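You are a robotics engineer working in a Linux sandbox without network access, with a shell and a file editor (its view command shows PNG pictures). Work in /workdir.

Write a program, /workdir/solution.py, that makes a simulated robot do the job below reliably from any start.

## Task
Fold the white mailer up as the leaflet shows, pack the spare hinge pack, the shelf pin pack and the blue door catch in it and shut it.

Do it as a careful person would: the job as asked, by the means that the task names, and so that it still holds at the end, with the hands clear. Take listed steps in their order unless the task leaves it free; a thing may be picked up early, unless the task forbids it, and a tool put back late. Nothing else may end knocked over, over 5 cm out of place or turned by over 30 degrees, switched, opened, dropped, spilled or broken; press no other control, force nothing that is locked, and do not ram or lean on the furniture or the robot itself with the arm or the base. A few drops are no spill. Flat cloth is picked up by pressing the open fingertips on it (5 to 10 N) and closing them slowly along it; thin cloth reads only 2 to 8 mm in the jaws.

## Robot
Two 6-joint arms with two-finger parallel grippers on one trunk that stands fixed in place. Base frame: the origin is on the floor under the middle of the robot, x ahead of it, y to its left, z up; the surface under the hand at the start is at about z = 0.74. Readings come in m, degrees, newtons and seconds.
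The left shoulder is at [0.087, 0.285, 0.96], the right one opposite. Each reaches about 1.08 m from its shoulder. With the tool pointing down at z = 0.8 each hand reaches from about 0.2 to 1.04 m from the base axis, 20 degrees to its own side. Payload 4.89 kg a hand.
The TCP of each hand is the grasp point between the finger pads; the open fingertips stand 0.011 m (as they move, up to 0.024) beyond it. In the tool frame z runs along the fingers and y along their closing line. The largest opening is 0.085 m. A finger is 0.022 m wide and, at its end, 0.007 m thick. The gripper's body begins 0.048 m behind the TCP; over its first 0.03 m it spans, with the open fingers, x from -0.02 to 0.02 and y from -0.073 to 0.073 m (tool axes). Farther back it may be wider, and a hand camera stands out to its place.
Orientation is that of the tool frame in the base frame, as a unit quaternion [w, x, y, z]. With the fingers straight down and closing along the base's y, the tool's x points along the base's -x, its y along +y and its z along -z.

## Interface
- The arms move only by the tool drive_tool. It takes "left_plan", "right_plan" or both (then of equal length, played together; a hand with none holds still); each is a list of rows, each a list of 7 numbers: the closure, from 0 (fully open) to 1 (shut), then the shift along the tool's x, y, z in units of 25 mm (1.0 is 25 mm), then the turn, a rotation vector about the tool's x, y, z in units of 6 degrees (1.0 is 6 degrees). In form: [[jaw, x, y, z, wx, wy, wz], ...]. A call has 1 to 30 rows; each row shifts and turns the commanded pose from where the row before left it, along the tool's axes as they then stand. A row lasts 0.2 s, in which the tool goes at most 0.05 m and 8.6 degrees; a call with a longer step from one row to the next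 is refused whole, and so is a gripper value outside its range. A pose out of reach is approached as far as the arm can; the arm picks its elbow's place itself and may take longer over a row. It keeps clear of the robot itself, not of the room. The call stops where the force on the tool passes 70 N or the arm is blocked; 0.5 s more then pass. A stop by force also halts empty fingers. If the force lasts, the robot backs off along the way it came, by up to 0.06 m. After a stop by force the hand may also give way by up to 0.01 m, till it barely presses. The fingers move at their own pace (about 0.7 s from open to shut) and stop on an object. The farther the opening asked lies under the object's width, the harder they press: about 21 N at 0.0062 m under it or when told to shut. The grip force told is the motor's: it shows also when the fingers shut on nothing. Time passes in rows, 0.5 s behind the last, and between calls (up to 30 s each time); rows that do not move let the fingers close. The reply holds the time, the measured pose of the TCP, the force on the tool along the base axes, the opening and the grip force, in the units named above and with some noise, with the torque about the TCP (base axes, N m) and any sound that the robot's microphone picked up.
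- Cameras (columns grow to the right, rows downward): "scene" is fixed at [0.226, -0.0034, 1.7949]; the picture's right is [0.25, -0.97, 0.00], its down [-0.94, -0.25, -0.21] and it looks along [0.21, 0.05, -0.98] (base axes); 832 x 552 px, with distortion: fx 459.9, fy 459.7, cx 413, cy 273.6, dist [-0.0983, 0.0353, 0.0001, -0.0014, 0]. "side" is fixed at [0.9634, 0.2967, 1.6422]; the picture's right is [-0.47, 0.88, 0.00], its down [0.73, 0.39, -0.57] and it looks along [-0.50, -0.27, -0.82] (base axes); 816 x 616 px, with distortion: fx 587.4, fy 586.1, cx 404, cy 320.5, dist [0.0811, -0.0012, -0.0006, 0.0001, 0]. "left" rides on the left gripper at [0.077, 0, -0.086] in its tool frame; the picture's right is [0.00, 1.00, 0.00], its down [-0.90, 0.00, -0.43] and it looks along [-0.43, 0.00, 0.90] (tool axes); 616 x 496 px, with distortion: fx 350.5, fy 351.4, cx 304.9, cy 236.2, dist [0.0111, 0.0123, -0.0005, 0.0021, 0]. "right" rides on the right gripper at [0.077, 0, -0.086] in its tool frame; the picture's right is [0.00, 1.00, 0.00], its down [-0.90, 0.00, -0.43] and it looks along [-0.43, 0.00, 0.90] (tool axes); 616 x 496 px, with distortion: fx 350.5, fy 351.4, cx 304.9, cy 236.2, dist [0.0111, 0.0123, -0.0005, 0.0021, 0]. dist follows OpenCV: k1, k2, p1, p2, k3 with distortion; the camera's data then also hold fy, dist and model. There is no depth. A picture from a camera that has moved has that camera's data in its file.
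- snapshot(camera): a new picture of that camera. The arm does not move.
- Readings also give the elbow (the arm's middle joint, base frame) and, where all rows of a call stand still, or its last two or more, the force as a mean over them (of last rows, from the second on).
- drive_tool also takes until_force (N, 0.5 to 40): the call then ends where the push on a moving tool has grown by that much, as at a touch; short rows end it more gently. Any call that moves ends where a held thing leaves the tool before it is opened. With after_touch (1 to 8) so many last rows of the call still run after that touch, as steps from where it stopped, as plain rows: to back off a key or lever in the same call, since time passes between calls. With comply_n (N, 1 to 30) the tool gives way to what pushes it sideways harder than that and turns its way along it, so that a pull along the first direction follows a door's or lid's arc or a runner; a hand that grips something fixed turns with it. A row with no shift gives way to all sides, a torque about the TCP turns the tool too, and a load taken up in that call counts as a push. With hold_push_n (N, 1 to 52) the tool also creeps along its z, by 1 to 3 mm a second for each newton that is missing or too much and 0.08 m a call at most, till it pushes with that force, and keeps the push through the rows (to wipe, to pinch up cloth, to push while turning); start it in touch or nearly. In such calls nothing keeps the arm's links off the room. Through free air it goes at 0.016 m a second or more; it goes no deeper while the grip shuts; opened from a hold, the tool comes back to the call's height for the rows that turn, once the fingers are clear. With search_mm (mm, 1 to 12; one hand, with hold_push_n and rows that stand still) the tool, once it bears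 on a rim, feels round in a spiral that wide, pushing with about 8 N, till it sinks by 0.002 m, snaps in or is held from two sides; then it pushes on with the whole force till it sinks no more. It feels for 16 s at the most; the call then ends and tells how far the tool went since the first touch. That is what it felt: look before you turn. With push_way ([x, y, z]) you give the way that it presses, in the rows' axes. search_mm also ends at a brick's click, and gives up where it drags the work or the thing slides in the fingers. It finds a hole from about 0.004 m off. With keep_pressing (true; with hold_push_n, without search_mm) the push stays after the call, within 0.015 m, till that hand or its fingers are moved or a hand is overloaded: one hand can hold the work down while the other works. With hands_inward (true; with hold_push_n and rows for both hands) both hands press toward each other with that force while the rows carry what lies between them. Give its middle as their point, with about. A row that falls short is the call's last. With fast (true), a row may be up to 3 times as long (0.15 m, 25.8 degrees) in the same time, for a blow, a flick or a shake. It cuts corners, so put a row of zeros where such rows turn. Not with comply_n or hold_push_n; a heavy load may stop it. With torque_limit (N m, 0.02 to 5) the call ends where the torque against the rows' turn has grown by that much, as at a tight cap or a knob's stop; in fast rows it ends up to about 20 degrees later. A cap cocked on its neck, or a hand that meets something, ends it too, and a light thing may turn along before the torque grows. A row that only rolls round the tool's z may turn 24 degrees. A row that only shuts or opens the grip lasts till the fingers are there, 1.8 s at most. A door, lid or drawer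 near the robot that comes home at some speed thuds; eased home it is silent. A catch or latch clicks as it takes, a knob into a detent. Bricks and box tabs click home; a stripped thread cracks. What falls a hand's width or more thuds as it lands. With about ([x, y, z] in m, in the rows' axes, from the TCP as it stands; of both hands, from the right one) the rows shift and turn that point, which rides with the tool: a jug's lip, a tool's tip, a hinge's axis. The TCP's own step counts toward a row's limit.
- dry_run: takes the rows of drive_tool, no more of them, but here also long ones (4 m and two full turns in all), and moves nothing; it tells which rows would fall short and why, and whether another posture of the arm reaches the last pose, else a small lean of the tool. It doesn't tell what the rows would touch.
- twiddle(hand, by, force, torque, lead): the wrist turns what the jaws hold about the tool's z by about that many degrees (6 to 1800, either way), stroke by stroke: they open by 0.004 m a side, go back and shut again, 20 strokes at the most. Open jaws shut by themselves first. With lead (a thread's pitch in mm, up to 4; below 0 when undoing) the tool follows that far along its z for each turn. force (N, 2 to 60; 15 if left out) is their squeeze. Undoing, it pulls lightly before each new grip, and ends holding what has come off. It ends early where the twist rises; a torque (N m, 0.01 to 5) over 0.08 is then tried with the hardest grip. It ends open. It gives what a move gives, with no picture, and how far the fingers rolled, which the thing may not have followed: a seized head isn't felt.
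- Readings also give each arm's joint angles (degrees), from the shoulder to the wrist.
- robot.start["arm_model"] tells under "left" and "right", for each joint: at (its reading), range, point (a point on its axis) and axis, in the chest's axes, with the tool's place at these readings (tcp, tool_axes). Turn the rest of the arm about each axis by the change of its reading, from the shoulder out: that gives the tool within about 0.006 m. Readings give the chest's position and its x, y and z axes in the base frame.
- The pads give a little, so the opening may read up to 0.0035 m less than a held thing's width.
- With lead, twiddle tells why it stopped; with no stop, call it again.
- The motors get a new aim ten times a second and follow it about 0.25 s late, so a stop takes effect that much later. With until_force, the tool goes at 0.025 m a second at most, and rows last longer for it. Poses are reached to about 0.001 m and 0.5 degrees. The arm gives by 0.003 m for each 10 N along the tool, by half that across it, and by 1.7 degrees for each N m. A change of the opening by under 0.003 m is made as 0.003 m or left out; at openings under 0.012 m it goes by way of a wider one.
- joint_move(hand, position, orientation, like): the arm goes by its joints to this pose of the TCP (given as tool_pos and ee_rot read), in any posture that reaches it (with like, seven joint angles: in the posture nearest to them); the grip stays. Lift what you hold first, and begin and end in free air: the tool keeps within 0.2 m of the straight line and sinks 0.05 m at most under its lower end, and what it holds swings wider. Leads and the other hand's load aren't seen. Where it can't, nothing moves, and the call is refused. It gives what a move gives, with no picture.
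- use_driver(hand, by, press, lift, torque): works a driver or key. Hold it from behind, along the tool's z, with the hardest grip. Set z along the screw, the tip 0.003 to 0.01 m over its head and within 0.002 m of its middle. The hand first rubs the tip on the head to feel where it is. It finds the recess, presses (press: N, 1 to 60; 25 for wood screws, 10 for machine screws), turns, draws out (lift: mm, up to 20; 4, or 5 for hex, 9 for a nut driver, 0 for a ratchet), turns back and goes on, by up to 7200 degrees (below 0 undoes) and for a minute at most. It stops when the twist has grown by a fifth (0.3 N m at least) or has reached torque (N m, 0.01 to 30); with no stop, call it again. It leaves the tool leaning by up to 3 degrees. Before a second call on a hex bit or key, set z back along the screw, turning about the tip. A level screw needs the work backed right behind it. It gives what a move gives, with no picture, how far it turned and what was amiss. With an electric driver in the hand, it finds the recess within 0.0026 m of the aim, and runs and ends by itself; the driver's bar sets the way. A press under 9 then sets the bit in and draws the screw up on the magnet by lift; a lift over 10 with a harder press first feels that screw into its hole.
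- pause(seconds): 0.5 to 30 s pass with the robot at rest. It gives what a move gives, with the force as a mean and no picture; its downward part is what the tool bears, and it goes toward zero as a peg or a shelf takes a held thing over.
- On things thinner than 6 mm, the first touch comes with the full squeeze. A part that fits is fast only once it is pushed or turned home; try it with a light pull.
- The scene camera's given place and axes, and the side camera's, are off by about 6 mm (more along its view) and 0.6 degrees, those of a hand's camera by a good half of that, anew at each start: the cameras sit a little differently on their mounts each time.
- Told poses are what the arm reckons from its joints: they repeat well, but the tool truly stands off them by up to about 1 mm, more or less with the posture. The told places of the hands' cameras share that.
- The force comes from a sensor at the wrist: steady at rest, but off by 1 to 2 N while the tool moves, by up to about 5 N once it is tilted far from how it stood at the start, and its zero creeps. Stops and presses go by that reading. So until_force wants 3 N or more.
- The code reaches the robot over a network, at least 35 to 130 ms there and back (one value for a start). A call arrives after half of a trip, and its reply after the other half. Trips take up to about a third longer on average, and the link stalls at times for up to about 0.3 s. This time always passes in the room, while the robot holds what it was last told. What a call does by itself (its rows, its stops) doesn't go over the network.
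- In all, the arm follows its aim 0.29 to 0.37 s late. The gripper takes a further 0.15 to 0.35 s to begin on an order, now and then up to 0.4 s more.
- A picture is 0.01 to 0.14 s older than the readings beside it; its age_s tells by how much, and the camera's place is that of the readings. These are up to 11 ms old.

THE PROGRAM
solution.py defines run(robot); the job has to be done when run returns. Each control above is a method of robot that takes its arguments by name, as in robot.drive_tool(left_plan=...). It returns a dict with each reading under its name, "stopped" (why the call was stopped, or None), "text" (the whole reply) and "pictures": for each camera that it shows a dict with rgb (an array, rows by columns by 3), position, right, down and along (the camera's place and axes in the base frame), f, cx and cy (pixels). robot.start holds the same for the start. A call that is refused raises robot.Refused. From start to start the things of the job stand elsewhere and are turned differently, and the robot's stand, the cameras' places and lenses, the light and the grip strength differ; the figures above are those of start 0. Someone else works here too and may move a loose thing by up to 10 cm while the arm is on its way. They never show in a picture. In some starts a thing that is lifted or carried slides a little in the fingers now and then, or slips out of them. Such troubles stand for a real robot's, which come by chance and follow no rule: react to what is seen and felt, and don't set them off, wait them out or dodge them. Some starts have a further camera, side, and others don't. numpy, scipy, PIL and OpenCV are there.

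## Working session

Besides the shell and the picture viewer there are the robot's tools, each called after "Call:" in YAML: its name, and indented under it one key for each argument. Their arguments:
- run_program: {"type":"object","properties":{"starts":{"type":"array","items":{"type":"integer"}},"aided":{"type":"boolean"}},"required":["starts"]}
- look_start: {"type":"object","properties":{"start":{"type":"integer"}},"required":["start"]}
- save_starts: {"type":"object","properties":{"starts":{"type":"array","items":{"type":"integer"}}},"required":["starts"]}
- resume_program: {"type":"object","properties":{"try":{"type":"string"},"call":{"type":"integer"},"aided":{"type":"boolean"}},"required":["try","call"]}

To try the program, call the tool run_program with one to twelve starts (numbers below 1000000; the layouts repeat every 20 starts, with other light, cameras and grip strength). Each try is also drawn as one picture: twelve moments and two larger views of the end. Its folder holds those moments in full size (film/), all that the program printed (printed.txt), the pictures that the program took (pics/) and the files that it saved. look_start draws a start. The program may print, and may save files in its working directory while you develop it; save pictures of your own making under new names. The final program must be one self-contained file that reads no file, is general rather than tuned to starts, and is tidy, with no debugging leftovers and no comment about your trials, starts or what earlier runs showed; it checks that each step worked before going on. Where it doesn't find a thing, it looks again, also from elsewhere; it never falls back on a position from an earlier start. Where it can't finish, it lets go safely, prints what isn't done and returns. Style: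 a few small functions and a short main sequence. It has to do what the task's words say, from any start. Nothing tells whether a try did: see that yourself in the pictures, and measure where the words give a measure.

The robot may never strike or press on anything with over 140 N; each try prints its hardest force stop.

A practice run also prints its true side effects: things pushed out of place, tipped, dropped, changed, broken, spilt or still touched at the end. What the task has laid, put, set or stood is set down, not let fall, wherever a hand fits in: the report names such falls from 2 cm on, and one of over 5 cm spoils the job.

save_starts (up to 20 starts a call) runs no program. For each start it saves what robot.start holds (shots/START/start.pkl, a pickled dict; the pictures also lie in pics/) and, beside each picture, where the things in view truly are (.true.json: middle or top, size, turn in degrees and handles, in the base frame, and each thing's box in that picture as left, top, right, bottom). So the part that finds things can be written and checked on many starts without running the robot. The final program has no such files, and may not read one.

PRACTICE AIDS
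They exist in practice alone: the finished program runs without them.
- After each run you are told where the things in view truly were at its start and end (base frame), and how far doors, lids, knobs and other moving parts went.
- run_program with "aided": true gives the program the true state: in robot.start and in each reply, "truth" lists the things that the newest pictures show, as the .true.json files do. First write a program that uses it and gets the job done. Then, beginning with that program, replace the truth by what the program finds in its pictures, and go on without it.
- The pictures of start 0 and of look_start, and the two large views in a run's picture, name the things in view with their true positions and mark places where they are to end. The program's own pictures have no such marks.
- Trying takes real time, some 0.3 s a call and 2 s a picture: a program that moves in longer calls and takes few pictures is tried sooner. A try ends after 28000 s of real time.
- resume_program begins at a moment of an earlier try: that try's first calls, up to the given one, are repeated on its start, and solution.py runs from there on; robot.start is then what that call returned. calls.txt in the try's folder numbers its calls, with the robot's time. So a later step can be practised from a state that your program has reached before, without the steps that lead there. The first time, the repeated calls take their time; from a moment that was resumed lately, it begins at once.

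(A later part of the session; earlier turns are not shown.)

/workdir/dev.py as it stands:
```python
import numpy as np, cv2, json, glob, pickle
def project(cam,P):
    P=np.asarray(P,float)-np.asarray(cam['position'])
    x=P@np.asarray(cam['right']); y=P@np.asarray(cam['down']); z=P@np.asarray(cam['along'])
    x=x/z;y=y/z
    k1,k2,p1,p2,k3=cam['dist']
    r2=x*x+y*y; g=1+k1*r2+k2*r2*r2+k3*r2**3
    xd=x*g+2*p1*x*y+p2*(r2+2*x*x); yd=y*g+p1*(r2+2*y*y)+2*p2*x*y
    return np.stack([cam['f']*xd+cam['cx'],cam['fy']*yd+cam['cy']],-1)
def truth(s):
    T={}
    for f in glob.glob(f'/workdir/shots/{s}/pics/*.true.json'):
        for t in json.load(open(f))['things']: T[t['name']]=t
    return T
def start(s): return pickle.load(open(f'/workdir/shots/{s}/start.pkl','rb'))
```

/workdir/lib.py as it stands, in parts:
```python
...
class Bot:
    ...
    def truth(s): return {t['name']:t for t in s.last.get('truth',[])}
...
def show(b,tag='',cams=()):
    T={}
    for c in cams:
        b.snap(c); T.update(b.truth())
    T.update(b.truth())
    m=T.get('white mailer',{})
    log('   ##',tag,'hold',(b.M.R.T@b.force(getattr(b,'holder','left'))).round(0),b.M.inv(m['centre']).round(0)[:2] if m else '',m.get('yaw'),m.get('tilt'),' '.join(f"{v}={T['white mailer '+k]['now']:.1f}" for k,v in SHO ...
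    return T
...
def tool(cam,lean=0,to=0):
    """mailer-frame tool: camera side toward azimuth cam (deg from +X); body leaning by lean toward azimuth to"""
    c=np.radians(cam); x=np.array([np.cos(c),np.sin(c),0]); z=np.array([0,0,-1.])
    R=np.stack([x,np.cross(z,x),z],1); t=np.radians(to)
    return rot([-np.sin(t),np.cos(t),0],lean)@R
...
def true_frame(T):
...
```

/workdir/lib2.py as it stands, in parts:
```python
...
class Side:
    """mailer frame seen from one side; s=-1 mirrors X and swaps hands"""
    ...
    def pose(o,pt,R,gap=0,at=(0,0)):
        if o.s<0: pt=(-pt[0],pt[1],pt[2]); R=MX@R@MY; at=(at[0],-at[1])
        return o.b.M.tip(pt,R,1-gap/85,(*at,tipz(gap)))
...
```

```bash
cd /workdir; cat lib2.py; cat solution.py; cat mock.py; cat geo.py; cat lg
```

```text
from lib import *
def tipz(w): return 24.2-57.15*(1-np.sqrt(1-((w/2-5)/57.15)**2))
MX=np.diag([-1.,1,1]); MY=np.diag([1.,-1,1])
class Side:
    """mailer frame seen from one side; s=-1 mirrors X and swaps hands"""
    def __init__(o,b,s): o.b=b; o.s=s; o.work,o.other=('right','left') if s>0 else ('left','right')
    def pose(o,pt,R,gap=0,at=(0,0)):
        if o.s<0: pt=(-pt[0],pt[1],pt[2]); R=MX@R@MY; at=(at[0],-at[1])
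        return o.b.M.tip(pt,R,1-gap/85,(*at,tipz(gap)))
    def go(o,work=None,other=None,**kw):
        return o.b.go(**{h:w for h,w in ((o.work,work),(o.other,other)) if w is not None},**kw)
    def tip(o,at=(0,0),h=None): return tipat(o.b,h or o.work,(at[0],at[1]*o.s,24))*[o.s,1,1]
    def force(o,h=None): return o.b.M.R.T@o.b.force(h or o.work)*[o.s,1,1]
    def shift(o,dx,dy): o.b.M.o=o.b.M.p(dx*o.s,dy,0)
def lowest(R,gap=0):
    return 11*abs(R[2,0])+(gap/2+6.5)*abs(R[2,1])
def hold(S,xy,R,N,work=None,z=3,top=70):
    z+=lowest(R)
    up=[(S.b.cmd[S.other][0]+[0,0,0.03],None)] if S.tip(h=S.other)[2]<20 else []
    if up and top>60: up.append((S.b.cmd[S.other][0]+[0,0,top/1000],None))
    S.go(([(None,None)]*len(up[:1])+work) if work else None,up+[S.pose((*xy,top),R),S.pose((*xy,z+6),R)],step=0.048)
    S.go(None,S.pose((*xy,z-3),R),step=0.009); press(S.b,S.other,N)
def pry(S,hinge,az,R,end,flip=False,N=20,first=13):
    out=cs(az); hinge=np.array(hinge,float); T=tool(az+180*flip); at=(11 if flip else -11,0)
    P=lambda r,z:S.pose((*(hinge+out*r),z),T,0,at)
    f0=S.force(); S.go([P(R+7,4),P(R+6,-0.8),P(R-4,-0.8),P(R-first,-0.8),P(R-first,-0.8)],step=0.03); r=R-first
    for k in range(2):
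        n=(S.force()-f0)[:2]@out; log('N',n,S.tip(at)[2])
        if n>N-3: break
        r-=min(8,(N-n)/2); S.go([P(r,-0.8)]*2)
    r1=(S.tip(at)[:2]-hinge)@out; c=r1-r; S.shift(*(out*(r1-R))); log('shift',r1-R,'c',c)
    A=lambda a:P(*((R-np.interp(a,[0,30,90],[c,c,3.5]))*cs(a)+[0,np.interp(a,[0,40],[-0.8,1.5])]))
    S.go([A(a) for a in (4,9,15,22,30,38,46,54,63,72,81,90,100,110) if a<=end])
    return P
def fix(b,cams=('scene',)):
    T=show(b,'',cams)
    if 'white mailer' in T: b.M=true_frame(T)
    return T
import sys,os,time
sys.path.insert(0,'/workdir')
from lib2 import *
def wait(b,t): b.last=b.r.pause(seconds=t); b.n+=1
def crush(S,P,deep):
    """tip from 133 deg straight down"""
    S.go([P(-37.5,36),P(-37.5,28),P(-37.5,deep)],step=0.01)
def front(b,hard):
    S=Side(b,1); T=tool(-90)
    hold(S,(20,22),tool(180,35,135),45,[S.pose((30,-150,70),T),S.pose((30,-148,10),T)])
    P=pry(S,(30,-66.4),-90,63,90)
    W=lambda a,r=52:P(*(np.array([0,1.5])+r*cs(a)+1.5*cs(a-90)))
    S.go([W(a) for a in (105,120,135)],step=0.025)
    if hard: crush(S,P,16)
    show(b,'',('scene',)); wait(b,4); show(b)
    S.go([W(a) for a in (110,85,55)]+[P(45,90)],step=0.045); show(b)
def back(b,hard):
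    S=Side(b,1); T=tool(-90)
    S.go([S.pose((200,-80,130),T)],step=0.048)
    hold(S,(-10,170),tool(180,35,215),45,[S.pose((220,250,110),T),S.pose((0,334,60),T),S.pose((0,334,10),T)],top=61)
    P=pry(S,(0,259.1),90,57,90,True,first=9); show(b)
    S.go([P(45,75),S.pose((0,272,85),T)],step=0.04); fix(b)
    H=tool(180,35,180); G=lambda y,z,l=0,w=0:S.pose((20,y,z),tool(0,l,-90),w)
    hold(S,(-40,10),H,25,[G(272,85,0,80),G(270,20,0,80)],top=40)
    S.go([G(266,20,0,55),G(262,20,0,30),G(259.1,20,0,10),G(259.1,20,0,0),G(259.1,20,0,0)])
    def C(a):
        l=np.interp(a,[60,135],[0,25]); v=np.array([66.5,1.5])+194*cs(a)+18.5*cs(90+l); return G(*v,l)
    S.go([C(a) for a in (6,12,20,28,36,44,52,60,68,76,84,75,62,50)],step=0.048); show(b)
    hold(S,(-205,10),tool(180,30,180),40,top=30)
    S.go([C(a) for a in (60,72,84,96,108,120,130,138)],step=0.048); show(b,'',('scene',))
    wait(b,1 if hard else 4)
    S.go([C(a) for a in (125,112,100,88)],step=0.048)
    p,R,j=C(88); S.go([(p,R,0.3),(p,R,0.0),(p+[0,0,0.06],R,0.0)]); fix(b)
    if hard:
        P=lambda r,z,l=10:S.pose((0,66.5+r,z),tool(0,l,90),0,(0,-6.5))
        S.go([P(160,280,0),P(160,100,15),P(60,55,15),P(0,55,15),P(-25,51,10),P(-37.5,43,10)],step=0.045); show(b)
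        crush(S,P,16); show(b); wait(b,4); show(b,'',('scene',))
        S.go([P(-25,55),P(60,70),P(140,120)],step=0.045); fix(b)
        S.go([S.pose((260,200,120),tool(0))],step=0.045)
def swing(S,hinge,sy,z,orient,angles,rho=45):
    """fold a flap about a vertical hinge; sy=+1 folds toward +Y"""
    out=[]
    for e in angles:
        R=orient(e); d=np.array([cs(e)[0],sy*cs(e)[1],0]); m=np.array([cs(e)[1],-sy*cs(e)[0],0])
        a,c=R[:,0]@m,R[:,1]@m
        out.append(S.pose(np.array([*hinge,z])+rho*d+1.5*m,R,0,(-11*np.clip(4*a,-1,1),-11*np.clip(4*c,-1,1))))
    return out
def ears(b,s):
    S=Side(b,s); O=lambda e:tool(np.interp(e,[40,155],[0,-25]),np.interp(e,[60,155],[41,30]),np.interp(e,[50,155],[0,-65]))
    w=swing(S,(105,71),-1,30,O,[-32,-15,10,35,55,75,95,115,130,145,156])
    p,R,j=w[0]; far=S.pose((230,120,90),O(0))
    hold(S,(-45,0),tool(-90,35,180),25,[far,w[0]],top=130)
    S.go(w[1:6],step=0.03); show(b); S.go(w[6:],step=0.03); show(b,'',('scene',))
    S.go([w[-3],S.pose((75,0,60),O(130)),S.pose((90,-30,100),tool(-90,10,0))],step=0.04); show(b)
    w=swing(S,(105,-71),1,30,lambda e:tool(-90),[-35,-15,10,35,55,75,95,115,130,145,156])
    S.go([S.pose((140,-115,100),tool(-90)),w[0]],step=0.045)
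    S.go(w[1:],step=0.03); show(b)
    S.go([w[-3],S.pose((70,-15,100),tool(-90))],step=0.04); fix(b)
def side(b,s):
    S=Side(b,s); T=tool(0)
    S.go([S.pose((200,-20,110),tool(-45)),S.pose((258,0,70),T),S.pose((258,0,10),T)],step=0.048); press(b,S.other,40)
    P=pry(S,(178,0),0,62,100,N=15,first=10)
    W=lambda a,r=48:P(*(np.array([0,1.5])+r*cs(a)+1.5*cs(a-90)))
    S.go([W(a) for a in (115,130,143)],step=0.025); show(b); wait(b,3)
    G=lambda x,z,l=0,w=0,y=0:S.pose((x,-8,z),tool(-90,l,0),w,(0,y))
    S.go([W(110),P(20,85),G(182,90,0,60),G(182,22,0,60)],step=0.045); fix(b)
    S.go([G(180,22,0,35),G(178,22,0,10),G(178,22),G(178,22)])
    C=lambda a:G(*(np.array([108.3,22])+70*cs(a)))
    S.go([C(a) for a in range(10,71,10)]); show(b)
    O=lambda x,z,l,w:G(x,z,l,w,-w/2)
    S.go([G(140,84,0,40),O(185,70,10,85),O(180,22,30,85)],step=0.03); show(b,'',('scene',))
    S.go([O(*(np.array([108.3,1.5])+r*cs(a)),l,85) for a,r,l in ((25,66,32),(38,62,35),(52,58,35),(66,52,35),(78,47,35),(87,43,35))],step=0.015); show(b,'',('scene',))
    S.go([O(110.5,44,35,w) for w in (70,55,42,42)]); show(b)
    S.go([O(110.5,38,15,42)],step=0.01); show(b)
    S.go([O(110.5,20,5,38)],step=0.01); show(b,'',('scene',))
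    S.go([O(110.5,15,0,w) for w in (28,18,10,2,2)],step=0.01); show(b); log([l for l in b.last['text'].split('\n') if 'sound' in l or 'hear' in l])
    S.go([G(105,15,0,40),G(105,15,0,40),G(105,110,0,40)],step=0.03); show(b,'',('scene',S.work))
def run(robot):
    b=Bot(robot); t0=time.time(); log(time.ctime())
    M=b.M=true_frame(b.truth()); hard=round(M.yaw)==-96
    front(b,hard); back(b,hard); ears(b,1); side(b,1)
    log(time.time()-t0)
import sys,os,runpy,copy
sys.path.insert(0,'/workdir')
import numpy as np
from scipy.spatial.transform import Rotation as Rot
import dev
from lib import quat2R,R2quat
class Kin:
    def __init__(s,m,chest):
        k=[0,1,3,4,5,6]; s.at=np.array(m['at'])[k]; s.rng=np.array(m['range'])[k]; s.pt=np.array(m['point'])[k]+chest; s.ax=np.array(m['axis'])[k]
        s.ax/=np.linalg.norm(s.ax,axis=1)[:,None]; s.tcp=np.array(m['tcp'])+chest; s.R=Rot.from_matrix(np.array(m['tool_axes']).T).as_matrix()
    def fk(s,q):
        R=np.eye(3);t=np.zeros(3);P=[];A=[]
        Rs=Rot.from_rotvec(s.ax*np.radians(q-s.at)[:,None]).as_matrix()
        for i in range(6):
            P.append(R@s.pt[i]+t);A.append(R@s.ax[i]); t=t+R@(s.pt[i]-Rs[i]@s.pt[i]);R=R@Rs[i]
        return R@s.tcp+t,R@s.R,np.array(P),np.array(A)
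    def ik(s,p,R,q):
        q=q.copy()
        for it in range(25):
            a,B,P,A=s.fk(q); e=np.r_[p-a,0.3*Rot.from_matrix(R@B.T).as_rotvec()]
            if np.linalg.norm(e)<2e-5: break
            J=np.vstack([np.cross(A,a-P).T,0.3*A.T]); d=np.linalg.solve(J.T@J+1e-6*np.eye(6),J.T@e)
            q+=np.degrees(d*min(1,0.4/np.abs(d).max()))
        return q,np.linalg.norm(e)
class Refused(Exception): pass
class Mock:
    Refused=Refused
    def __init__(s,n):
        s.start=dev.start(n); s.T=list(dev.truth(n).values()); s.start['truth']=s.T; s.t=0; s.calls=0; s.dir={}
        s.kin={h:Kin(s.start['arm_model'][h],np.array(s.start['chest position'])) for h in ('left','right')}
        s.q={h:k.at.copy() for h,k in s.kin.items()}; s.P={h:(np.array(s.start[h+'_tool_pos']),quat2R(s.start[h+'_ee_rot'])) for h in s.kin}; s.w={h:0.085 for h in s.kin}
    def reply(s,**k):
        r={'stopped':None,'text':'','clock':s.t,'truth':s.T,'pictures':{}}
        for h in s.kin:
            r.update({h+'_tool_pos':list(s.P[h][0]),h+'_ee_rot':R2quat(s.P[h][1]),h+'_contact_force':[0,0,0],h+'_moment':[0,0,0],h+'_gripper_width':s.w[h],h+'_grasp_force':0,h+'_joint angles':list(np.insert(s.q[h],2,0))})
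        for h in s.kin:
            p,R=s.P[h]
            if p[2]+R[2,2]*0.0242<0.7396 and h in s.dir: r[h+'_contact_force']=list(-20*s.dir[h]); r[h+'_tool_pos']=list(p-0.007*s.dir[h])
        r.update(k); return r
    def drive_tool(s,left_plan=None,right_plan=None,**kw):
        s.calls+=1
        if left_plan and right_plan: assert len(left_plan)==len(right_plan)
        N=len(left_plan or right_plan); assert 1<=N<=30; k=3 if kw.get('fast') else 1; said=set(); worst={}
        for i in range(N//2+1 if 'until_force' in kw and N>1 else N):
            for h,plan in (('left',left_plan),('right',right_plan)):
                if not plan: continue
                r=np.array(plan[i]); p,R=s.P[h]
                assert 0<=r[0]<=1 and np.linalg.norm(r[1:4])*0.025<=0.05*k and (np.linalg.norm(r[4:])*6<=8.6*k or (abs(r[4])+abs(r[5])<1e-6 and abs(r[6])*6<=24)),r
                d=R@r[1:4]*[1,1,0]
                if np.linalg.norm(d)>0.05: s.dir[h]=d/np.linalg.norm(d)
                s.P[h]=(p+R@r[1:4]*0.025,R@Rot.from_rotvec(np.radians(r[4:]*6)).as_matrix()); s.w[h]=0.085*(1-r[0])
                q,e=s.kin[h].ik(*s.P[h],s.q[h]); rng=s.kin[h].rng; jump=np.abs(q-s.q[h]).max(); s.q[h]=q
                if (e>1e-3 or (q<rng[:,0]+3).any() or (q>rng[:,1]-3).any() or abs(np.sin(np.radians(q[4])))<0.2 or jump>35) and h not in said: said.add(h); print('MOCK call',s.calls,'row',i,h,'q',q.round(0),'err',round(e,4),'jump',round(jump))
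            for key,d,what in s.gaps():
                if d<worst.get(key,(1e9,))[0]: worst[key]=(d,i,what)
        s.t+=0.2*N+0.7
        for k,v in worst.items():
            if v[0]<{'hands':6,'table':4,'arms':0,'leaflet':15}[k.split()[0]]: print('MOCK call',s.calls,k,np.round(v[0]),'row',v[1],v[2])
        return s.reply()
    def links(s,h):
        a,B,P,A=s.kin[h].fk(s.q[h]); z=B[:,2]; sg=np.sign(A[2]@(P[3]-P[4])); n=A[2]*sg
        w2=a-z*0.242; w1=P[4]; f1=w1+n*0.127; el=P[2]
        seg=[(a-z*0.14,w2-z*0.01,.042),(w2+(w2-w1)*0.1,w1,.042),(w1-n*0.01,f1+n*0.01,.042),(f1,el,.042)]
        return np.vstack([np.linspace(p,q,20) for p,q,r in seg])
    def gaps(s):
        import geo
        from scipy.spatial import cKDTree
        H={h:geo.hand_points(*s.P[h],s.w[h]) for h in s.kin}; out=[]
        A={h:np.vstack(list(v.values())) for h,v in H.items()}; L={h:s.links(h) for h in s.kin}
        if np.linalg.norm(s.P['left'][0]-s.P['right'][0])<0.4:
            T=cKDTree(A['left']); out.append(min((('hands',T.query(Q,distance_upper_bound=0.03)[0].min()*1000,n) for n,Q in H['right'].items()),key=lambda t:t[1]))
        out.append(('arms',(cKDTree(L['left']).query(L['right'])[0].min()-0.09)*1000,''))
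        for h,o in (('left','right'),('right','left')):
            out.append(('arms hand',(cKDTree(L[h]).query(A[o][::5])[0].min()-0.055)*1000,h))
            out.append(('table '+h,min((Q[:,2].min()-0.74)*1000 for n,Q in H[h].items() if n!='pad'),''))
            out.append(('table arm '+h,(L[h][:,2].min()-0.74-0.06)*1000,''))
        return out
    def pause(s,seconds): s.calls+=1; s.t+=seconds; return s.reply()
    def snapshot(s,camera): s.calls+=1; return {'stopped':None,'text':'','truth':s.T,'pictures':{camera:s.start['pictures'][camera]}}
    def dry_run(s,**k): s.calls+=1; return {'text':'every row is in reach'}
if __name__=='__main__':
    os.makedirs('/tmp/mock',exist_ok=True); os.chdir('/tmp/mock')
    for n in map(int,sys.argv[1:]):
        if os.path.exists('log.txt'): os.remove('log.txt')
        m=Mock(n); runpy.run_path('/workdir/solution.py')['run'](m); print('start',n,'ok; calls',m.calls,'time',round(m.t))
import numpy as np
from scipy.spatial import cKDTree
from lib import rot
def box(lo,hi,d=4):
    g=[np.linspace(a,b,max(2,int(abs(b-a)/d)+2)) for a,b in zip(lo,hi)]
    I=np.stack(np.meshgrid(*[np.arange(len(a)) for a in g],indexing='ij'),-1).reshape(-1,3)
    I=I[((I==0)|(I==np.array([len(a)-1 for a in g]))).any(1)]
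    return np.stack([g[k][I[:,k]] for k in range(3)],1)
def bar(a,b,hx,hw,d=5):
    a=np.array(a,float);b=np.array(b,float);L=np.linalg.norm(b-a);u=(b-a)/L;v=np.array([-u[1],u[0]])
    P=box((-hx,-hw*.7,-hw),(hx,L+hw*.7,hw),d); q=a+P[:,1:2]*u+P[:,2:]*v
    return np.c_[P[:,0],q]
def cyl(r,z0,z1,d=8):
    t,z=np.meshgrid(np.linspace(0,2*np.pi,int(6.3*r/d)),np.linspace(z0,z1,int(abs(z1-z0)/d)+2))
    return np.c_[r*np.cos(t.ravel()),r*np.sin(t.ravel()),z.ravel()]
_c={}
def gripper(w):
    """points in tool mm; returns dict part->points"""
    w=round(w)
    if w in _c: return _c[w]
    h=w/2; a=np.arcsin((h-5)/57.15); tz=24.2-57.15*(1-np.cos(a)); f=w/85
    pad=np.vstack([box((-11,h,tz-37.5),(11,h+6.5,tz),2.5),box((-10,h+6.5,tz-37.5),(10,h+13,tz-6.5),3)])
    el=(h+25,tz-48); top=(55+10*np.sin(f*np.pi/2),-66-24*f)
    link=np.vstack([bar((h+7,tz-44),el,14,6),bar(el,top,14,6),bar((h+8,tz-46),(13,-84),19,6),bar(top,(30,-90),8,5)])
    m=lambda P:np.vstack([P,P*[1,-1,1]])
    cam=box((-12,-15,-19),(12,15,19),6)@rot([0,1,0],-25.5).T+[83,0,-104]
    out={'pad':m(pad),'link':m(link),'palm':np.vstack([box((-20,-25,-62),(20,25,-48),6),box((-21,-40,-98),(21,40,-62),6),cyl(38,-98,-150),cyl(44,-150,-290)]),'cam':np.vstack([cam,box((35,-7,-128),(70,7,-110),6),box((-58,-19,-133),(-35,19,-80),6)])}
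    _c[w]=out; return out
def hand_points(p,R,w):
    g=gripper(w*1000); return {k:P@R.T/1000+p for k,P in g.items()}
EAR=[(0,2.5),(63,2.5),(63,45),(38,60.5),(0,60.5)]
WING=[(0,2),(10,4),(20,10),(40,33),(54,57),(54,107),(0,124)]
def fill(poly,d=3):
    import cv2
    poly=np.array(poly,float); lo=poly.min(0);hi=poly.max(0)
    G=np.stack(np.meshgrid(np.arange(lo[0],hi[0],d),np.arange(lo[1],hi[1],d)),-1).reshape(-1,2)
    G=G[[cv2.pointPolygonTest(poly.astype(np.float32),(float(x),float(y)),False)>=0 for x,y in G]]
    E=np.vstack([np.linspace(a,b,int(np.linalg.norm(b-a)/2)+2) for a,b in zip(poly,np.roll(poly,1,0))])
    P=np.vstack([G,E]); return np.c_[P,np.zeros(len(P))]
rect=lambda x0,x1,y0,y1:[(x0,y0),(x1,y0),(x1,y1),(x0,y1)]
PARTS={'base':(None,None,None,rect(-108.3,108.3,-66.5,66.5)),'F':('base',(0,-66.5),(-1,0),rect(-105,105,-129.4,-66.5)),'B':('base',(0,66.5),(1,0),rect(-105,105,66.5,129.4)),
 'lid':('B',(0,129.4),(1,0),rect(-97,97,129.4,259.1)),'tuck':('lid',(0,259.1),(1,0),rect(-93,93,259.1,316))}
for n,s in (('L',-1),('R',1)):
    PARTS[n+'fe']=('F',(105*s,0),(0,-s),[(s*(105+a),-66.5-b) for a,b in EAR]); PARTS[n+'be']=('B',(105*s,0),(0,-s),[(s*(105+a),66.5+b) for a,b in EAR])
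    PARTS[n+'wing']=('lid',(97*s,0),(0,-s),[(s*(97+a),129.4+b) for a,b in WING])
    PARTS[n+'ow']=('base',(108.3*s,0),(0,-s),rect(108.3*s,171.3*s,-66,66)); PARTS[n+'wt']=(n+'ow',(171.3*s,0),(0,-s),rect(171.3*s,178*s,-64,64)); PARTS[n+'iw']=(n+'wt',(178*s,0),(0,-s),rect(178*s,240*s,-62,62))
FILL={k:fill(v[3]) for k,v in PARTS.items()}
def panels(ang):
    X={}
    for k,(par,pv,ax,_) in PARTS.items():
        if par is None: X[k]=(np.eye(3),np.array([0,0,1.5])); continue
        R,t=X[par]; Q=rot([*ax,0],ang.get(k,0)); pv=np.array([*pv,0.]); X[k]=(R@Q,t+R@(pv-Q@pv))
    return X
def mailer_points(ang): return {k:FILL[k]@R.T+t for k,(R,t) in panels(ang).items()}
def clear(M,tip,ang,thr=6):
    """tip=(p,R,jaw) base frame; prints near pairs"""
    H={k:(P-M.o)@M.R*1000 for k,P in hand_points(tip[0],tip[1],0.085*(1-tip[2])).items()}; out=[]
    for k,P in mailer_points(ang).items():
        T=cKDTree(P)
        for n,Q in H.items():
            d=T.query(Q,distance_upper_bound=20)[0].min()-1.5
            if d<thr: out.append(f'{n}-{k}:{d:.0f}')
    for n,Q in H.items():
        if Q[:,2].min()<thr: out.append(f'{n}-table:{Q[:,2].min():.0f}')
    return ' '.join(out)
def draw(M,tips,ang,name='/workdir/pics/a.png',S=1.1):
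    import cv2
    out=[]
    sets=[(P,(200,200,200) if k=='base' else (90+40*(i%4),150,255-30*(i%5))) for i,(k,P) in enumerate(mailer_points(ang).items())]
    for t,c in zip(tips,((60,60,255),(60,200,60),(255,100,0),(0,200,200))): sets+=[((P-M.o)@M.R*1000,c) for P in hand_points(t[0],t[1],0.085*(1-t[2])).values()]
    for a,b,oy in ((0,2,400),(1,2,400),(0,1,280)):
        im=np.zeros((440,540,3),np.uint8)
        for P,c in sets:
            u=(270+P[:,a]*S).astype(int);v=(oy-P[:,b]*S).astype(int);ok=(u>=0)&(u<540)&(v>=0)&(v<440); im[v[ok],u[ok]]=c
        out.append(im)
    cv2.imwrite(name,np.hstack(out))
#!/bin/bash
date; d=$(ls -d /workdir/runs/* | tail -${1:-1} | head -1); echo $d; cat $d/log.txt
```

```bash
cd /workdir; ls runs/019_start0 runs/019_start0/pics runs/019_start0/film; cat runs/019_start0/log.txt | cut -c1-220
```

```text
runs/019_start0:
calls.txt
film
film.png
log.txt
pics
printed.txt
solution.py

runs/019_start0/film:
00_0s.png
01_13s.png
02_26s.png
03_40s.png
04_52s.png
05_63s.png
06_70s.png
07_85s.png
08_100s.png
09_119s.png
10_121s.png
11_130s.png

runs/019_start0/pics:
000_left.json
000_left.png
000_right.json
000_right.png
000_scene.json
000_scene.png
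000_side.json
000_side.png
010_scene.json
010_scene.png
023_scene.json
023_scene.png
036_scene.json
036_scene.png
041_scene.json
041_scene.png
046_scene.json
046_scene.png
048_scene.json
048_scene.png
057_scene.json
057_scene.png
063_scene.json
063_scene.png
073_scene.json
073_scene.png
078_scene.json
078_scene.png
080_scene.json
080_scene.png
084_scene.json
084_scene.png
087_scene.json
087_scene.png
088_right.json
088_right.png
Mon Dec 28 08:01:37 2026
[1]  l t=3.8 e=0.8 a=0.4 F=-0.2 2.0 -1.1 w=0 
[1]  r t=3.8 e=0.7 a=0.2 F=-0.2 0.5 0.4 w=0 
[2]  l t=4.7 e=1.1 a=0.3 F=-0.1 0.8 3.1 w=0 
[3]  l t=5.8 e=0.2 a=0.5 F=-0.8 -6.0 35.5 w=0 
[4]  r t=7.4 e=7.0 a=1.2 F=0.3 -20.6 2.9 w=0 
N 21.046460025412934 -0.21378920158410253
shift -5.58274810027568 c 7.41725189972432
[5]  r t=10.5 e=3.2 a=0.2 F=0.8 -3.7 6.1 w=0 
[6]  r t=11.8 e=1.6 a=0.1 F=-0.5 -1.3 3.3 w=0 
[7]  r t=13.3 e=10.7 a=0.7 F=0.9 -2.8 24.3 w=0 
   ##  hold [-2.  5. 44.] [-0. -0.] -95.0 0 F=147.7 Lfe=-28.1 Rfe=-28.1
   ##  hold [-3.  4. 44.] [-0. -0.] -95.0 0 F=153.4 Lfe=-52.8 Rfe=-52.8
[10]  r t=20.5 e=0.5 a=0.2 F=0.0 0.0 -0.6 w=0 
   ##  hold [-3.  4. 44.] [-0. -0.] -95.0 0 F=87.7 Lfe=-25.1 Rfe=-25.1
[11]  r t=22.0 e=0.8 a=0.3 F=-0.4 -0.0 -0.7 w=0 
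[12]  l t=26.1 e=8.6 a=0.9 F=-1.3 -1.0 13.7 w=0 
[12]  r t=26.1 e=0.6 a=0.2 F=0.7 -0.0 0.2 w=0 
[13]  l t=26.9 e=1.1 a=1.4 F=0.6 -6.5 32.8 w=0 
[14]  l t=28.0 e=1.1 a=1.8 F=-1.9 -9.7 44.7 w=0 
[15]  r t=29.8 e=7.2 a=1.3 F=-1.2 18.6 -0.3 w=0 
N 18.721008403447147 1.96422046860123
shift -1.901618270455458 c 7.098381729544542
[16]  r t=32.9 e=0.8 a=0.1 F=-0.1 0.1 0.3 w=0 
   ##  hold [ -2. -10.  45.] [-0. -0.] -95.0 0 tuck=36.5
[17]  r t=34.4 e=1.3 a=0.2 F=-0.4 -0.2 -0.2 w=0 
   ##  hold [ -2. -10.  45.] [-0. -0.] -95.0 0 tuck=36.5
[19]  l t=38.3 e=6.7 a=1.4 F=1.2 -2.4 28.5 w=0 
[19]  r t=38.3 e=0.6 a=0.2 F=0.0 -0.1 0.1 w=81 
[20]  l t=39.2 e=2.2 a=1.5 F=1.3 -8.6 56.0 w=0 
[21]  l t=40.3 e=2.6 a=1.4 F=1.7 -3.1 27.0 w=0 
[22]  r t=42.4 e=1.9 a=0.2 F=0.0 1.9 2.6 w=3 
[23]  r t=46.0 e=0.3 a=0.4 F=-0.7 0.8 0.2 w=3 
   ##  hold [ 1. -1. 24.] [-0.  1.] -95.0 0 F=87.6 B=46.8 lid=4.3 tuck=38.8 Lfe=-25.1
[24]  l t=47.9 e=5.6 a=0.7 F=0.4 1.7 0.3 w=0 
[25]  l t=48.8 e=2.0 a=0.5 F=2.8 -2.9 25.1 w=0 
[26]  l t=49.9 e=1.8 a=0.3 F=4.9 -5.1 40.8 w=0 
[27]  r t=52.1 e=4.4 a=0.5 F=1.8 -5.4 5.7 w=3 
   ##  hold [ 5. -5. 40.] [ 0. -4.] -95.0 0 F=87.5 lid=9.0 tuck=-24.4 Lfe=-25.1 Rfe=-25.1
[30]  r t=55.2 e=1.6 a=0.3 F=1.1 -0.2 2.1 w=3 
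[31]  r t=58.2 e=0.4 a=0.2 F=0.5 -0.8 -0.6 w=85 
   ##  hold [ 5. -5. 40.] [ 0. -4.] -95.0 0 F=87.5 B=64.1 lid=1.0 tuck=5.2 Lfe=-25.1 Liw=0.4
[33]  r t=61.9 e=2.1 a=0.6 F=-1.4 6.1 2.6 w=0 
   ##  hold [ 4. -5. 41.] [ 0. -0.] -95.0 0 F=87.5 B=136.7 lid=1.6 Lfe=-25.1 Lbe=-1.6 Rbe=-1.6
[34]  r t=63.4 e=15.6 a=0.7 F=0.6 5.0 32.8 w=0 
   ##  hold [ 4. -4. 40.] [ 0. -0.] -95.0 0 F=87.5 B=144.1 lid=1.6 Lfe=-25.1 Lbe=-12.8 Rbe=-12.8
   ##  hold [ 4. -4. 40.] [ 0. -0.] -95.0 0 F=87.5 B=152.6 lid=1.6 Lfe=-25.1 Lbe=-43.1 Rbe=-43.1
[37]  r t=69.9 e=0.6 a=0.2 F=-0.3 0.5 0.1 w=0 
   ##  hold [ 4. -5. 41.] [ 0. -0.] -95.0 0 B=87.0 lid=1.5 tuck=4.8 Lfe=-25.1 Lbe=-17.5 Rbe=-17.5
[39]  r t=72.8 e=0.7 a=0.2 F=-0.4 -0.0 -0.1 w=0 
[40]  l t=78.8 e=8.7 a=0.6 F=1.5 -0.3 14.6 w=0 
[40]  r t=78.8 e=1.3 a=0.3 F=1.4 0.4 0.3 w=0 
[41]  l t=79.7 e=0.8 a=0.5 F=1.1 -5.6 42.8 w=0 
[42]  l t=80.8 e=0.9 a=0.5 F=0.9 -3.3 24.3 w=0 
[43]  r t=82.7 e=0.9 a=0.1 F=2.9 -0.4 -0.6 w=0 
   ##  hold [ 1. -3. 25.] [-1.  0.] -95.0 0 F=87.5 B=88.3 Lfe=-25.1 Lbe=-17.5 Rfe=-25.1 Rbe=68.6
[44]  r t=84.5 e=0.8 a=0.3 F=1.9 -1.5 0.0 w=0 
   ##  hold [ 1. -3. 24.] [-1.  0.] -95.0 0 F=87.5 B=80.9 Lfe=-25.1 Lbe=-17.5 Rfe=-25.1 Rbe=151.5
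[46]  r t=88.1 e=1.2 a=0.2 F=0.4 0.3 -0.7 w=0 
   ##  hold [ 1. -3. 24.] [-1.  0.] -95.0 0 F=87.5 B=80.4 lid=1.2 Lfe=-25.1 Lbe=-17.5 Rfe=-25.1 Rbe=77.3
[47]  r t=89.9 e=1.4 a=0.2 F=0.0 -0.1 0.3 w=0 
[48]  r t=92.6 e=1.1 a=0.3 F=0.8 0.9 0.4 w=0 
   ##  hold [-0. -2. 24.] [-1.  1.] -95.0 0 F=81.3 B=80.4 lid=1.1 Lfe=-25.1 Lbe=-17.5 Rfe=153.6 Rbe=77.3
[49]  r t=94.1 e=1.3 a=0.2 F=0.3 0.2 -0.7 w=0 
   ##  hold [-1. -3. 25.] [-1.  1.] -95.0 0 F=80.2 B=80.4 lid=1.1 Lfe=-25.1 Lbe=-17.5 Rfe=78.1 Rbe=77.3
[51]  r t=97.6 e=1.8 a=0.2 F=-0.3 0.2 0.2 w=0 
[52]  l t=98.7 e=0.5 a=0.3 F=0.3 -3.1 39.3 w=0 
[53]  r t=100.4 e=6.8 a=1.2 F=23.7 -1.0 8.7 w=0 
N 23.97334800708752 -0.22833309006276004
shift -2.74560198416944 c 7.25439801583056
[54]  r t=103.7 e=2.0 a=0.1 F=2.4 -0.8 0.4 w=0 
[55]  r t=105.0 e=1.7 a=0.2 F=1.8 -0.1 1.1 w=0 
   ##  hold [-7. -3. 38.] [1. 0.] -95.0 0 F=80.2 B=80.4 Lfe=-25.1 Lbe=-17.5 Rfe=78.0 Rbe=77.3 Row=1.6 Rwt=11.3 Riw=134.2
[57]  r t=112.7 e=1.7 a=0.3 F=-0.1 -0.0 -0.1 w=60 
   ##  hold [-6. -3. 39.] [1. 0.] -95.0 0 F=80.2 B=80.4 Lfe=-25.1 Lbe=-17.5 Rfe=78.0 Rbe=77.2 Row=0.9 Rwt=1.3 Riw=76.1
[59]  r t=114.8 e=1.2 a=0.4 F=0.4 2.2 0.1 w=3 
[60]  r t=116.9 e=2.9 a=0.3 F=-1.2 3.3 -8.3 w=3 
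   ##  hold [-5. -4. 39.] [0. 0.] -95.0 0 F=79.6 B=78.0 Lfe=-25.1 Lbe=-17.5 Rfe=84.7 Rbe=84.2 Row=70.1 Rwt=-2.1 Riw=22.2
[61]  r t=118.8 e=1.0 a=0.2 F=1.2 0.2 -0.1 w=85 
   ##  hold [-6. -3. 39.] [0. 0.] -95.0 0 F=79.6 B=78.0 Lfe=-25.1 Lbe=-17.5 Rfe=78.0 Rbe=77.3 Row=30.6 Rwt=1.4 Riw=64.5
[63]  r t=121.2 e=1.5 a=0.3 F=3.7 0.8 0.5 w=85 
   ##  hold [-5. -3. 39.] [0. 0.] -95.0 0 F=79.2 B=76.9 Lfe=-25.1 Lbe=-17.5 Rfe=89.0 Rbe=88.9 Row=87.5 Rwt=1.4 Riw=64.2
[65]  r t=122.8 e=3.9 a=1.2 F=10.5 -0.6 0.1 w=65 
   ##  hold [-6. -3. 39.] [0. 0.] -95.0 0 F=79.2 B=76.9 Lfe=-25.1 Lbe=-17.5 Rfe=83.6 Rbe=82.6 Row=66.4 Rwt=-6.3 Riw=98.3
[66]  r t=124.0 e=2.0 a=0.3 F=4.0 -0.4 4.2 w=60 
   ##  hold [-5. -3. 39.] [0. 0.] -95.0 0 F=79.2 B=76.9 Lfe=-25.1 Lbe=-17.5 Rfe=85.6 Rbe=84.9 Row=73.8 Rwt=-1.9 Riw=108.2
[67]  r t=125.3 e=5.9 a=0.6 F=-1.4 0.6 11.1 w=62 
   ##  hold [-5. -3. 39.] [0. 0.] -95.0 0 F=79.2 B=77.5 Lfe=-25.1 Lbe=-17.5 Rfe=86.2 Rbe=88.6 Row=76.2 Riw=107.3
[69]  r t=127.8 e=3.8 a=0.4 F=-8.5 1.4 7.4 w=61 
   ##  hold [-5. -3. 38.] [0. 0.] -95.0 0 F=79.2 B=78.5 Lfe=-25.1 Lbe=-17.5 Rfe=83.9 Rbe=83.5 Row=67.6 Rwt=4.6 Riw=104.8
[]
[70]  r t=129.4 e=19.5 a=0.1 F=0.4 -0.2 -0.1 w=41 STOP stopped in row 6 (right hand): the held thing left the tool; the comma
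   ##  hold [-7. -3. 38.] [ 0. -1.] -95.0 0 F=81.6 B=78.8 Lfe=-25.1 Lbe=-17.5 Low=0.7 Rfe=81.9 Rbe=80.1 Row=55.7 Rwt=1.5 Riw=68.6
592.9607667922974
```

View /workdir/start0/pics/000_scene.png

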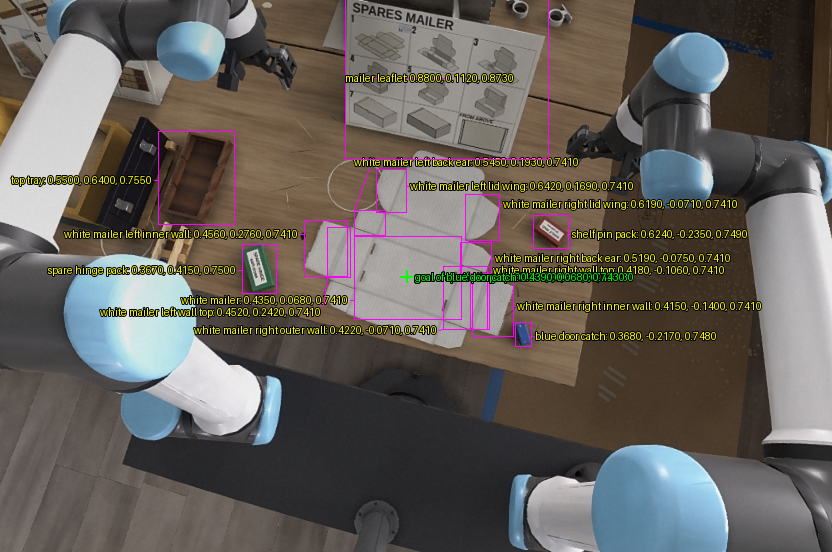

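View /workdir/runs/019_start0/film.png

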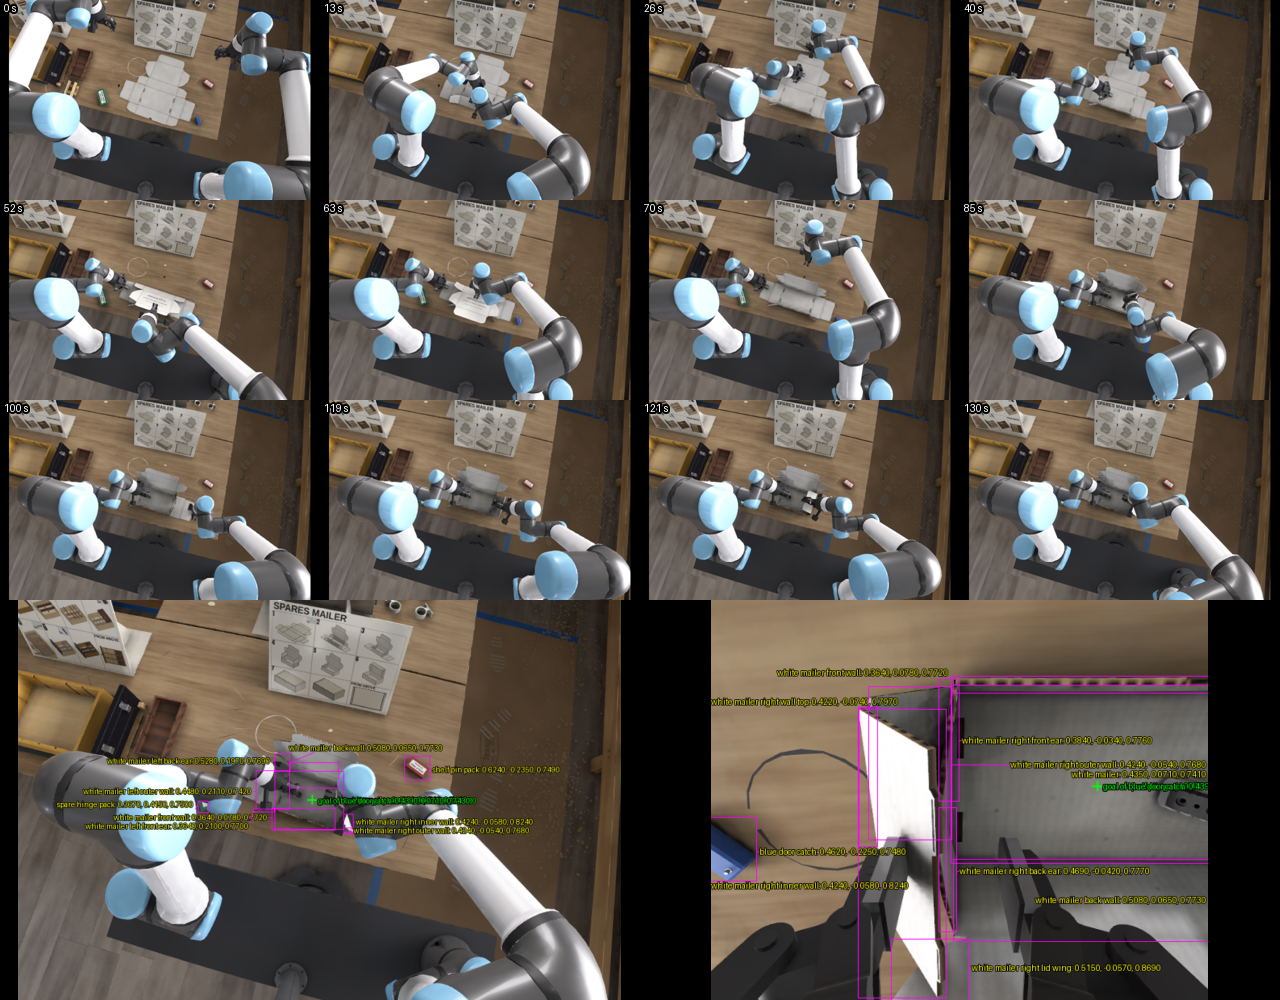

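```bash
cd /workdir; cat runs/019_start0/calls.txt | sed -n 55,95p | cut -c1-160; cat runs/019_start0/printed.txt | head -20; cat dev.py
```

```text
55 105.0 s drive_tool
56 108.6 s pause
57 112.7 s drive_tool
58 112.7 s snapshot
59 114.8 s drive_tool
60 116.9 s drive_tool
61 118.8 s drive_tool
62 118.9 s snapshot
63 121.2 s drive_tool
64 121.2 s snapshot
65 122.8 s drive_tool
66 124.0 s drive_tool
67 125.3 s drive_tool
68 125.4 s snapshot
69 127.8 s drive_tool
70 129.4 s drive_tool
71 129.5 s snapshot
72 129.5 s snapshot
import numpy as np, cv2, json, glob, pickle
def project(cam,P):
    P=np.asarray(P,float)-np.asarray(cam['position'])
    x=P@np.asarray(cam['right']); y=P@np.asarray(cam['down']); z=P@np.asarray(cam['along'])
    x=x/z;y=y/z
    k1,k2,p1,p2,k3=cam['dist']
    r2=x*x+y*y; g=1+k1*r2+k2*r2*r2+k3*r2**3
    xd=x*g+2*p1*x*y+p2*(r2+2*x*x); yd=y*g+p1*(r2+2*y*y)+2*p2*x*y
    return np.stack([cam['f']*xd+cam['cx'],cam['fy']*yd+cam['cy']],-1)
def truth(s):
    T={}
    for f in glob.glob(f'/workdir/shots/{s}/pics/*.true.json'):
        for t in json.load(open(f))['things']: T[t['name']]=t
    return T
def start(s): return pickle.load(open(f'/workdir/shots/{s}/start.pkl','rb'))
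```

```bash
cd /workdir; cp solution.py exp19.py
cat > solution.py <<'E'
import sys,os,time
sys.path.insert(0,'/workdir')
from exp19 import *
def heard(b): log([l for l in b.last['text'].split('\n') if 'sound' in l or 'hear' in l or 'click' in l])
def run(robot):
    b=Bot(robot); t0=time.time(); log(time.ctime())
    b.M=true_frame(b.truth()); S=Side(b,1)
    G=lambda x,z,l=0,w=0,y=0:S.pose((x,-8,z),tool(-90,l,0),w,(0,y))
    O=lambda x,z,l,w:G(x,z,l,w,-w/2)
    log(S.tip(), b.M.inv(O(110.6,44.4,35,85)[0]), b.M.inv(b.cmd['right'][0]))
    b.cmd['right']=O(110.6,44.4,35,85)[:2]; b.jaw['right']=0
    S.go([O(110,58,45,85)],step=0.01); show(b)
    S.go([O(110,58,45,w) for w in (70,55,55)]); show(b)
    S.go([O(110,58,20,52),O(110,56,5,48)],step=0.01); show(b)
    S.go([O(110,42,0,46)],step=0.01); show(b,'',('scene',))
    S.go([O(110,22,0,38)],step=0.01); show(b)
    S.go([O(110,18,0,w) for w in (30,24,24)],step=0.01); show(b); heard(b)
    S.go([O(110,15,0,w) for w in (18,14,14)],step=0.01); show(b); heard(b)
    S.go([G(105,15,0,w) for w in (8,2,2)],step=0.01); show(b); heard(b)
    S.go([G(105,15,0,40),G(105,15,0,40)],step=0.03); show(b)
    S.go([G(105,110,0,40)],step=0.03); show(b,'',('scene',S.work))
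    log(time.time()-t0)
E
python3 -c "import solution"
```

```text
(no output)
```

Call:
resume_program:
  try: "019_start0"
  call: 63
  aided: true

```text
start 0: the program ran to its end; ended at 138 s after 13 calls; force stops 0; side effects: spares box is still touched; picture: runs/020_start0/film.png
truly, at the start (base frame, m): white mailer middle [0.435, 0.068, 0.741], turned -96.0 degrees; spare hinge pack middle [0.367, 0.415, 0.75], turned -146.0 degrees; white mailer inside top [0.439, 0.068, 0.743], turned -96.0 degrees; shelf pin pack middle [0.624, -0.235, 0.749], turned 66.0 degrees; blue door catch middle [0.368, -0.217, 0.748], turned 28.0 degrees; white mailer right lid wing middle [0.619, -0.071, 0.741], turned to 0.0 degrees (shut 90.0, open 0.0); white mailer right back ear middle [0.519, -0.075, 0.741], turned to 0.0 degrees (shut 90.0, open 0.0); white mailer left lid wing middle [0.642, 0.169, 0.741], turned to 0.0 degrees (shut 90.0, open 0.0); white mailer left back ear middle [0.545, 0.193, 0.741], turned to 0.0 degrees (shut 90.0, open 0.0); white mailer left inner wall middle [0.456, 0.276, 0.741], turned to 0.0 degrees (shut 90.0, open 0.0); top tray middle [0.55, 0.64, 0.755], turned -90.0 degrees; white mailer right inner wall middle [0.415, -0.14, 0.741], turned to 0.0 degrees (shut 90.0, open 0.0); white mailer right wall top middle [0.418, -0.106, 0.741], turned to 0.0 degrees (shut 90.0, open 0.0); white mailer left wall top middle [0.452, 0.242, 0.741], turned to 0.0 degrees (shut 90.0, open 0.0); mailer leaflet middle [0.88, 0.112, 0.873], turned -89.0 degrees; white mailer right outer wall middle [0.422, -0.071, 0.741], turned to 0.0 degrees (shut 90.0, open 0.0)
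truly, at the end (base frame, m): white mailer middle [0.436, 0.069, 0.741], turned -95.0 degrees; spare hinge pack middle [0.367, 0.415, 0.75], turned -146.0 degrees; white mailer inside top [0.44, 0.068, 0.743], turned -95.0 degrees; shelf pin pack middle [0.624, -0.235, 0.749], turned 66.0 degrees; blue door catch middle [0.462, -0.225, 0.748], turned 35.0 degrees; white mailer right inner wall middle [0.425, -0.059, 0.817], turned to 65.4 degrees (shut 90.0, open 0.0); white mailer left outer wall middle [0.448, 0.208, 0.742], turned to 0.2 degrees (shut 90.0, open 0.0); white mailer right wall top middle [0.423, -0.08, 0.793], turned to 22.1 degrees (shut 90.0, open 0.0); white mailer back wall middle [0.507, 0.062, 0.773], turned to 81.6 degrees (shut 90.0, open 0.0); white mailer front wall middle [0.365, 0.075, 0.772], turned to 81.6 degrees (shut 90.0, open 0.0); white mailer right lid wing middle [0.509, -0.059, 0.87], turned to 0.1 degrees (shut 90.0, open 0.0); white mailer right front ear middle [0.385, -0.037, 0.776], turned to 80.3 degrees (shut 90.0, open 0.0); white mailer right back ear middle [0.468, -0.044, 0.776], turned to 80.3 degrees (shut 90.0, open 0.0); white mailer left back ear middle [0.527, 0.195, 0.77], turned to -17.5 degrees (shut 90.0, open 0.0); white mailer right outer wall middle [0.425, -0.059, 0.766], turned to 50.3 degrees (shut 90.0, open 0.0); white mailer left front ear middle [0.364, 0.207, 0.77], turned to -25.1 degrees (shut 90.0, open 0.0)
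truly, parts that move: white mailer right lid wing turns from 90 (shut) to 0 (open) degrees: 0 at the start, 0 to 0.1 on the way, 0.1 at the end; white mailer right back ear turns from 90 (shut) to 0 (open) degrees: 0 at the start, -43.1 to 151.5 on the way, 80.3 at the end; white mailer left lid wing turns from 90 (shut) to 0 (open) degrees: 0 at the start, 0 to 0.2 on the way, 0.2 at the end; white mailer left back ear turns from 90 (shut) to 0 (open) degrees: 0 at the start, -43.1 to 0.1 on the way, -17.5 at the end; white mailer left inner wall turns from 90 (shut) to 0 (open) degrees: 0 at the start, 0 to 2 on the way, 0.3 at the end; white mailer right inner wall turns from 90 (shut) to 0 (open) degrees: 0 at the start, 0 to 135.2 on the way, 65.4 at the end; white mailer right wall top turns from 90 (shut) to 0 (open) degrees: 0 at the start, -2.1 to 46.2 on the way, 22.1 at the end; white mailer left wall top turns from 90 (shut) to 0 (open) degrees: 0 at the start, -0.3 to 1.3 on the way, -0.3 at the end
```

```bash
cd /workdir; ./lg | cut -c1-200; ls runs/020_start0/pics | tail
```

```text
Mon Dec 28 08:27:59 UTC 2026
/workdir/runs/020_start0
Mon Dec 28 08:25:26 2026
[68.19065349 -8.51487468 57.60448003] [81.62288908 -8.         77.11288562] [81.90490211 -8.59154234 77.3       ]
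[1]  r t=122.3 e=1.3 a=0.4 F=2.5 0.4 -0.7 w=85 
   ##  hold [-5. -3. 38.] [0. 0.] -95.0 0 F=79.2 B=76.9 Lfe=-25.1 Lbe=-17.5 Rfe=89.1 Rbe=89.1 Row=88.1 Rwt=1.3 Riw=64.1
[2]  r t=123.6 e=1.0 a=0.4 F=2.3 -0.0 0.4 w=56 
   ##  hold [-5. -3. 39.] [0. 0.] -95.0 0 F=79.2 B=76.9 Lfe=-25.1 Lbe=-17.5 Rfe=89.1 Rbe=89.0 Row=87.9 Rwt=1.3 Riw=64.1
[3]  r t=126.1 e=0.6 a=0.1 F=0.9 0.1 0.7 w=48 
   ##  hold [-5. -3. 39.] [0. 0.] -95.0 0 F=79.2 B=76.9 Lfe=-25.1 Lbe=-17.5 Rfe=89.5 Rbe=89.4 Row=89.4 Rwt=5.2 Riw=100.3
[4]  r t=127.9 e=0.8 a=0.2 F=0.5 -0.3 1.8 w=46 
   ##  hold [-5. -3. 39.] [0. 0.] -95.0 0 F=79.2 B=77.0 Lfe=-25.1 Lbe=-17.5 Rfe=89.6 Rbe=89.6 Row=89.8 Rwt=7.1 Riw=117.2
[6]  r t=129.9 e=7.6 a=0.9 F=1.4 -4.4 19.8 w=41 
   ##  hold [-5. -2. 38.] [0. 0.] -95.0 0 F=79.2 B=78.0 Lfe=-25.1 Lbe=-17.5 Rfe=89.7 Rbe=89.5 Row=89.5 Rwt=24.2 Riw=113.9
[7]  r t=131.2 e=8.7 a=1.5 F=-15.7 0.2 13.2 w=38 
   ##  hold [-4. -3. 39.] [0. 0.] -95.0 0 F=79.5 B=78.8 Lfe=-25.1 Lbe=-17.5 Rfe=89.5 Rbe=89.4 Row=89.5 Rwt=30.2 Riw=114.0
[]
[8]  r t=133.2 e=7.6 a=1.2 F=-16.8 0.4 8.9 w=31 
   ##  hold [-1. -2. 38.] [2. 1.] -95.0 0 F=80.4 B=80.1 Lfe=-25.1 Lbe=-17.5 Rfe=89.5 Rbe=89.5 Row=89.5 Rwt=38.9 Riw=114.2
[]
[9]  r t=134.5 e=5.6 a=1.1 F=-17.1 2.5 1.0 w=26 
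   ##  hold [-0. -2. 39.] [2. 1.] -95.0 0 F=81.1 B=80.9 Lfe=-25.1 Lbe=-17.5 Rfe=89.5 Rbe=89.5 Row=89.6 Rwt=44.7 Riw=115.3
[]
[10]  r t=136.2 e=0.9 a=0.5 F=-1.9 0.7 2.5 w=40 
   ##  hold [-1. -2. 39.] [2. 1.] -95.0 0 F=81.6 B=81.6 Lfe=-25.1 Lbe=-17.5 Rfe=89.5 Rbe=89.5 Row=89.5 Rwt=46.2 Riw=113.1
[11]  r t=137.7 e=1.0 a=0.4 F=-0.2 -0.3 -0.4 w=40 
   ##  hold [-1. -2. 38.] [2. 1.] -95.0 0 F=81.6 B=81.6 Lfe=-25.1 Lbe=-17.5 Rfe=80.3 Rbe=80.3 Row=50.3 Rwt=22.1 Riw=65.4
87.35981464385986
088_scene.json
088_scene.png
096_scene.json
096_scene.png
097_right.json
097_right.png
```

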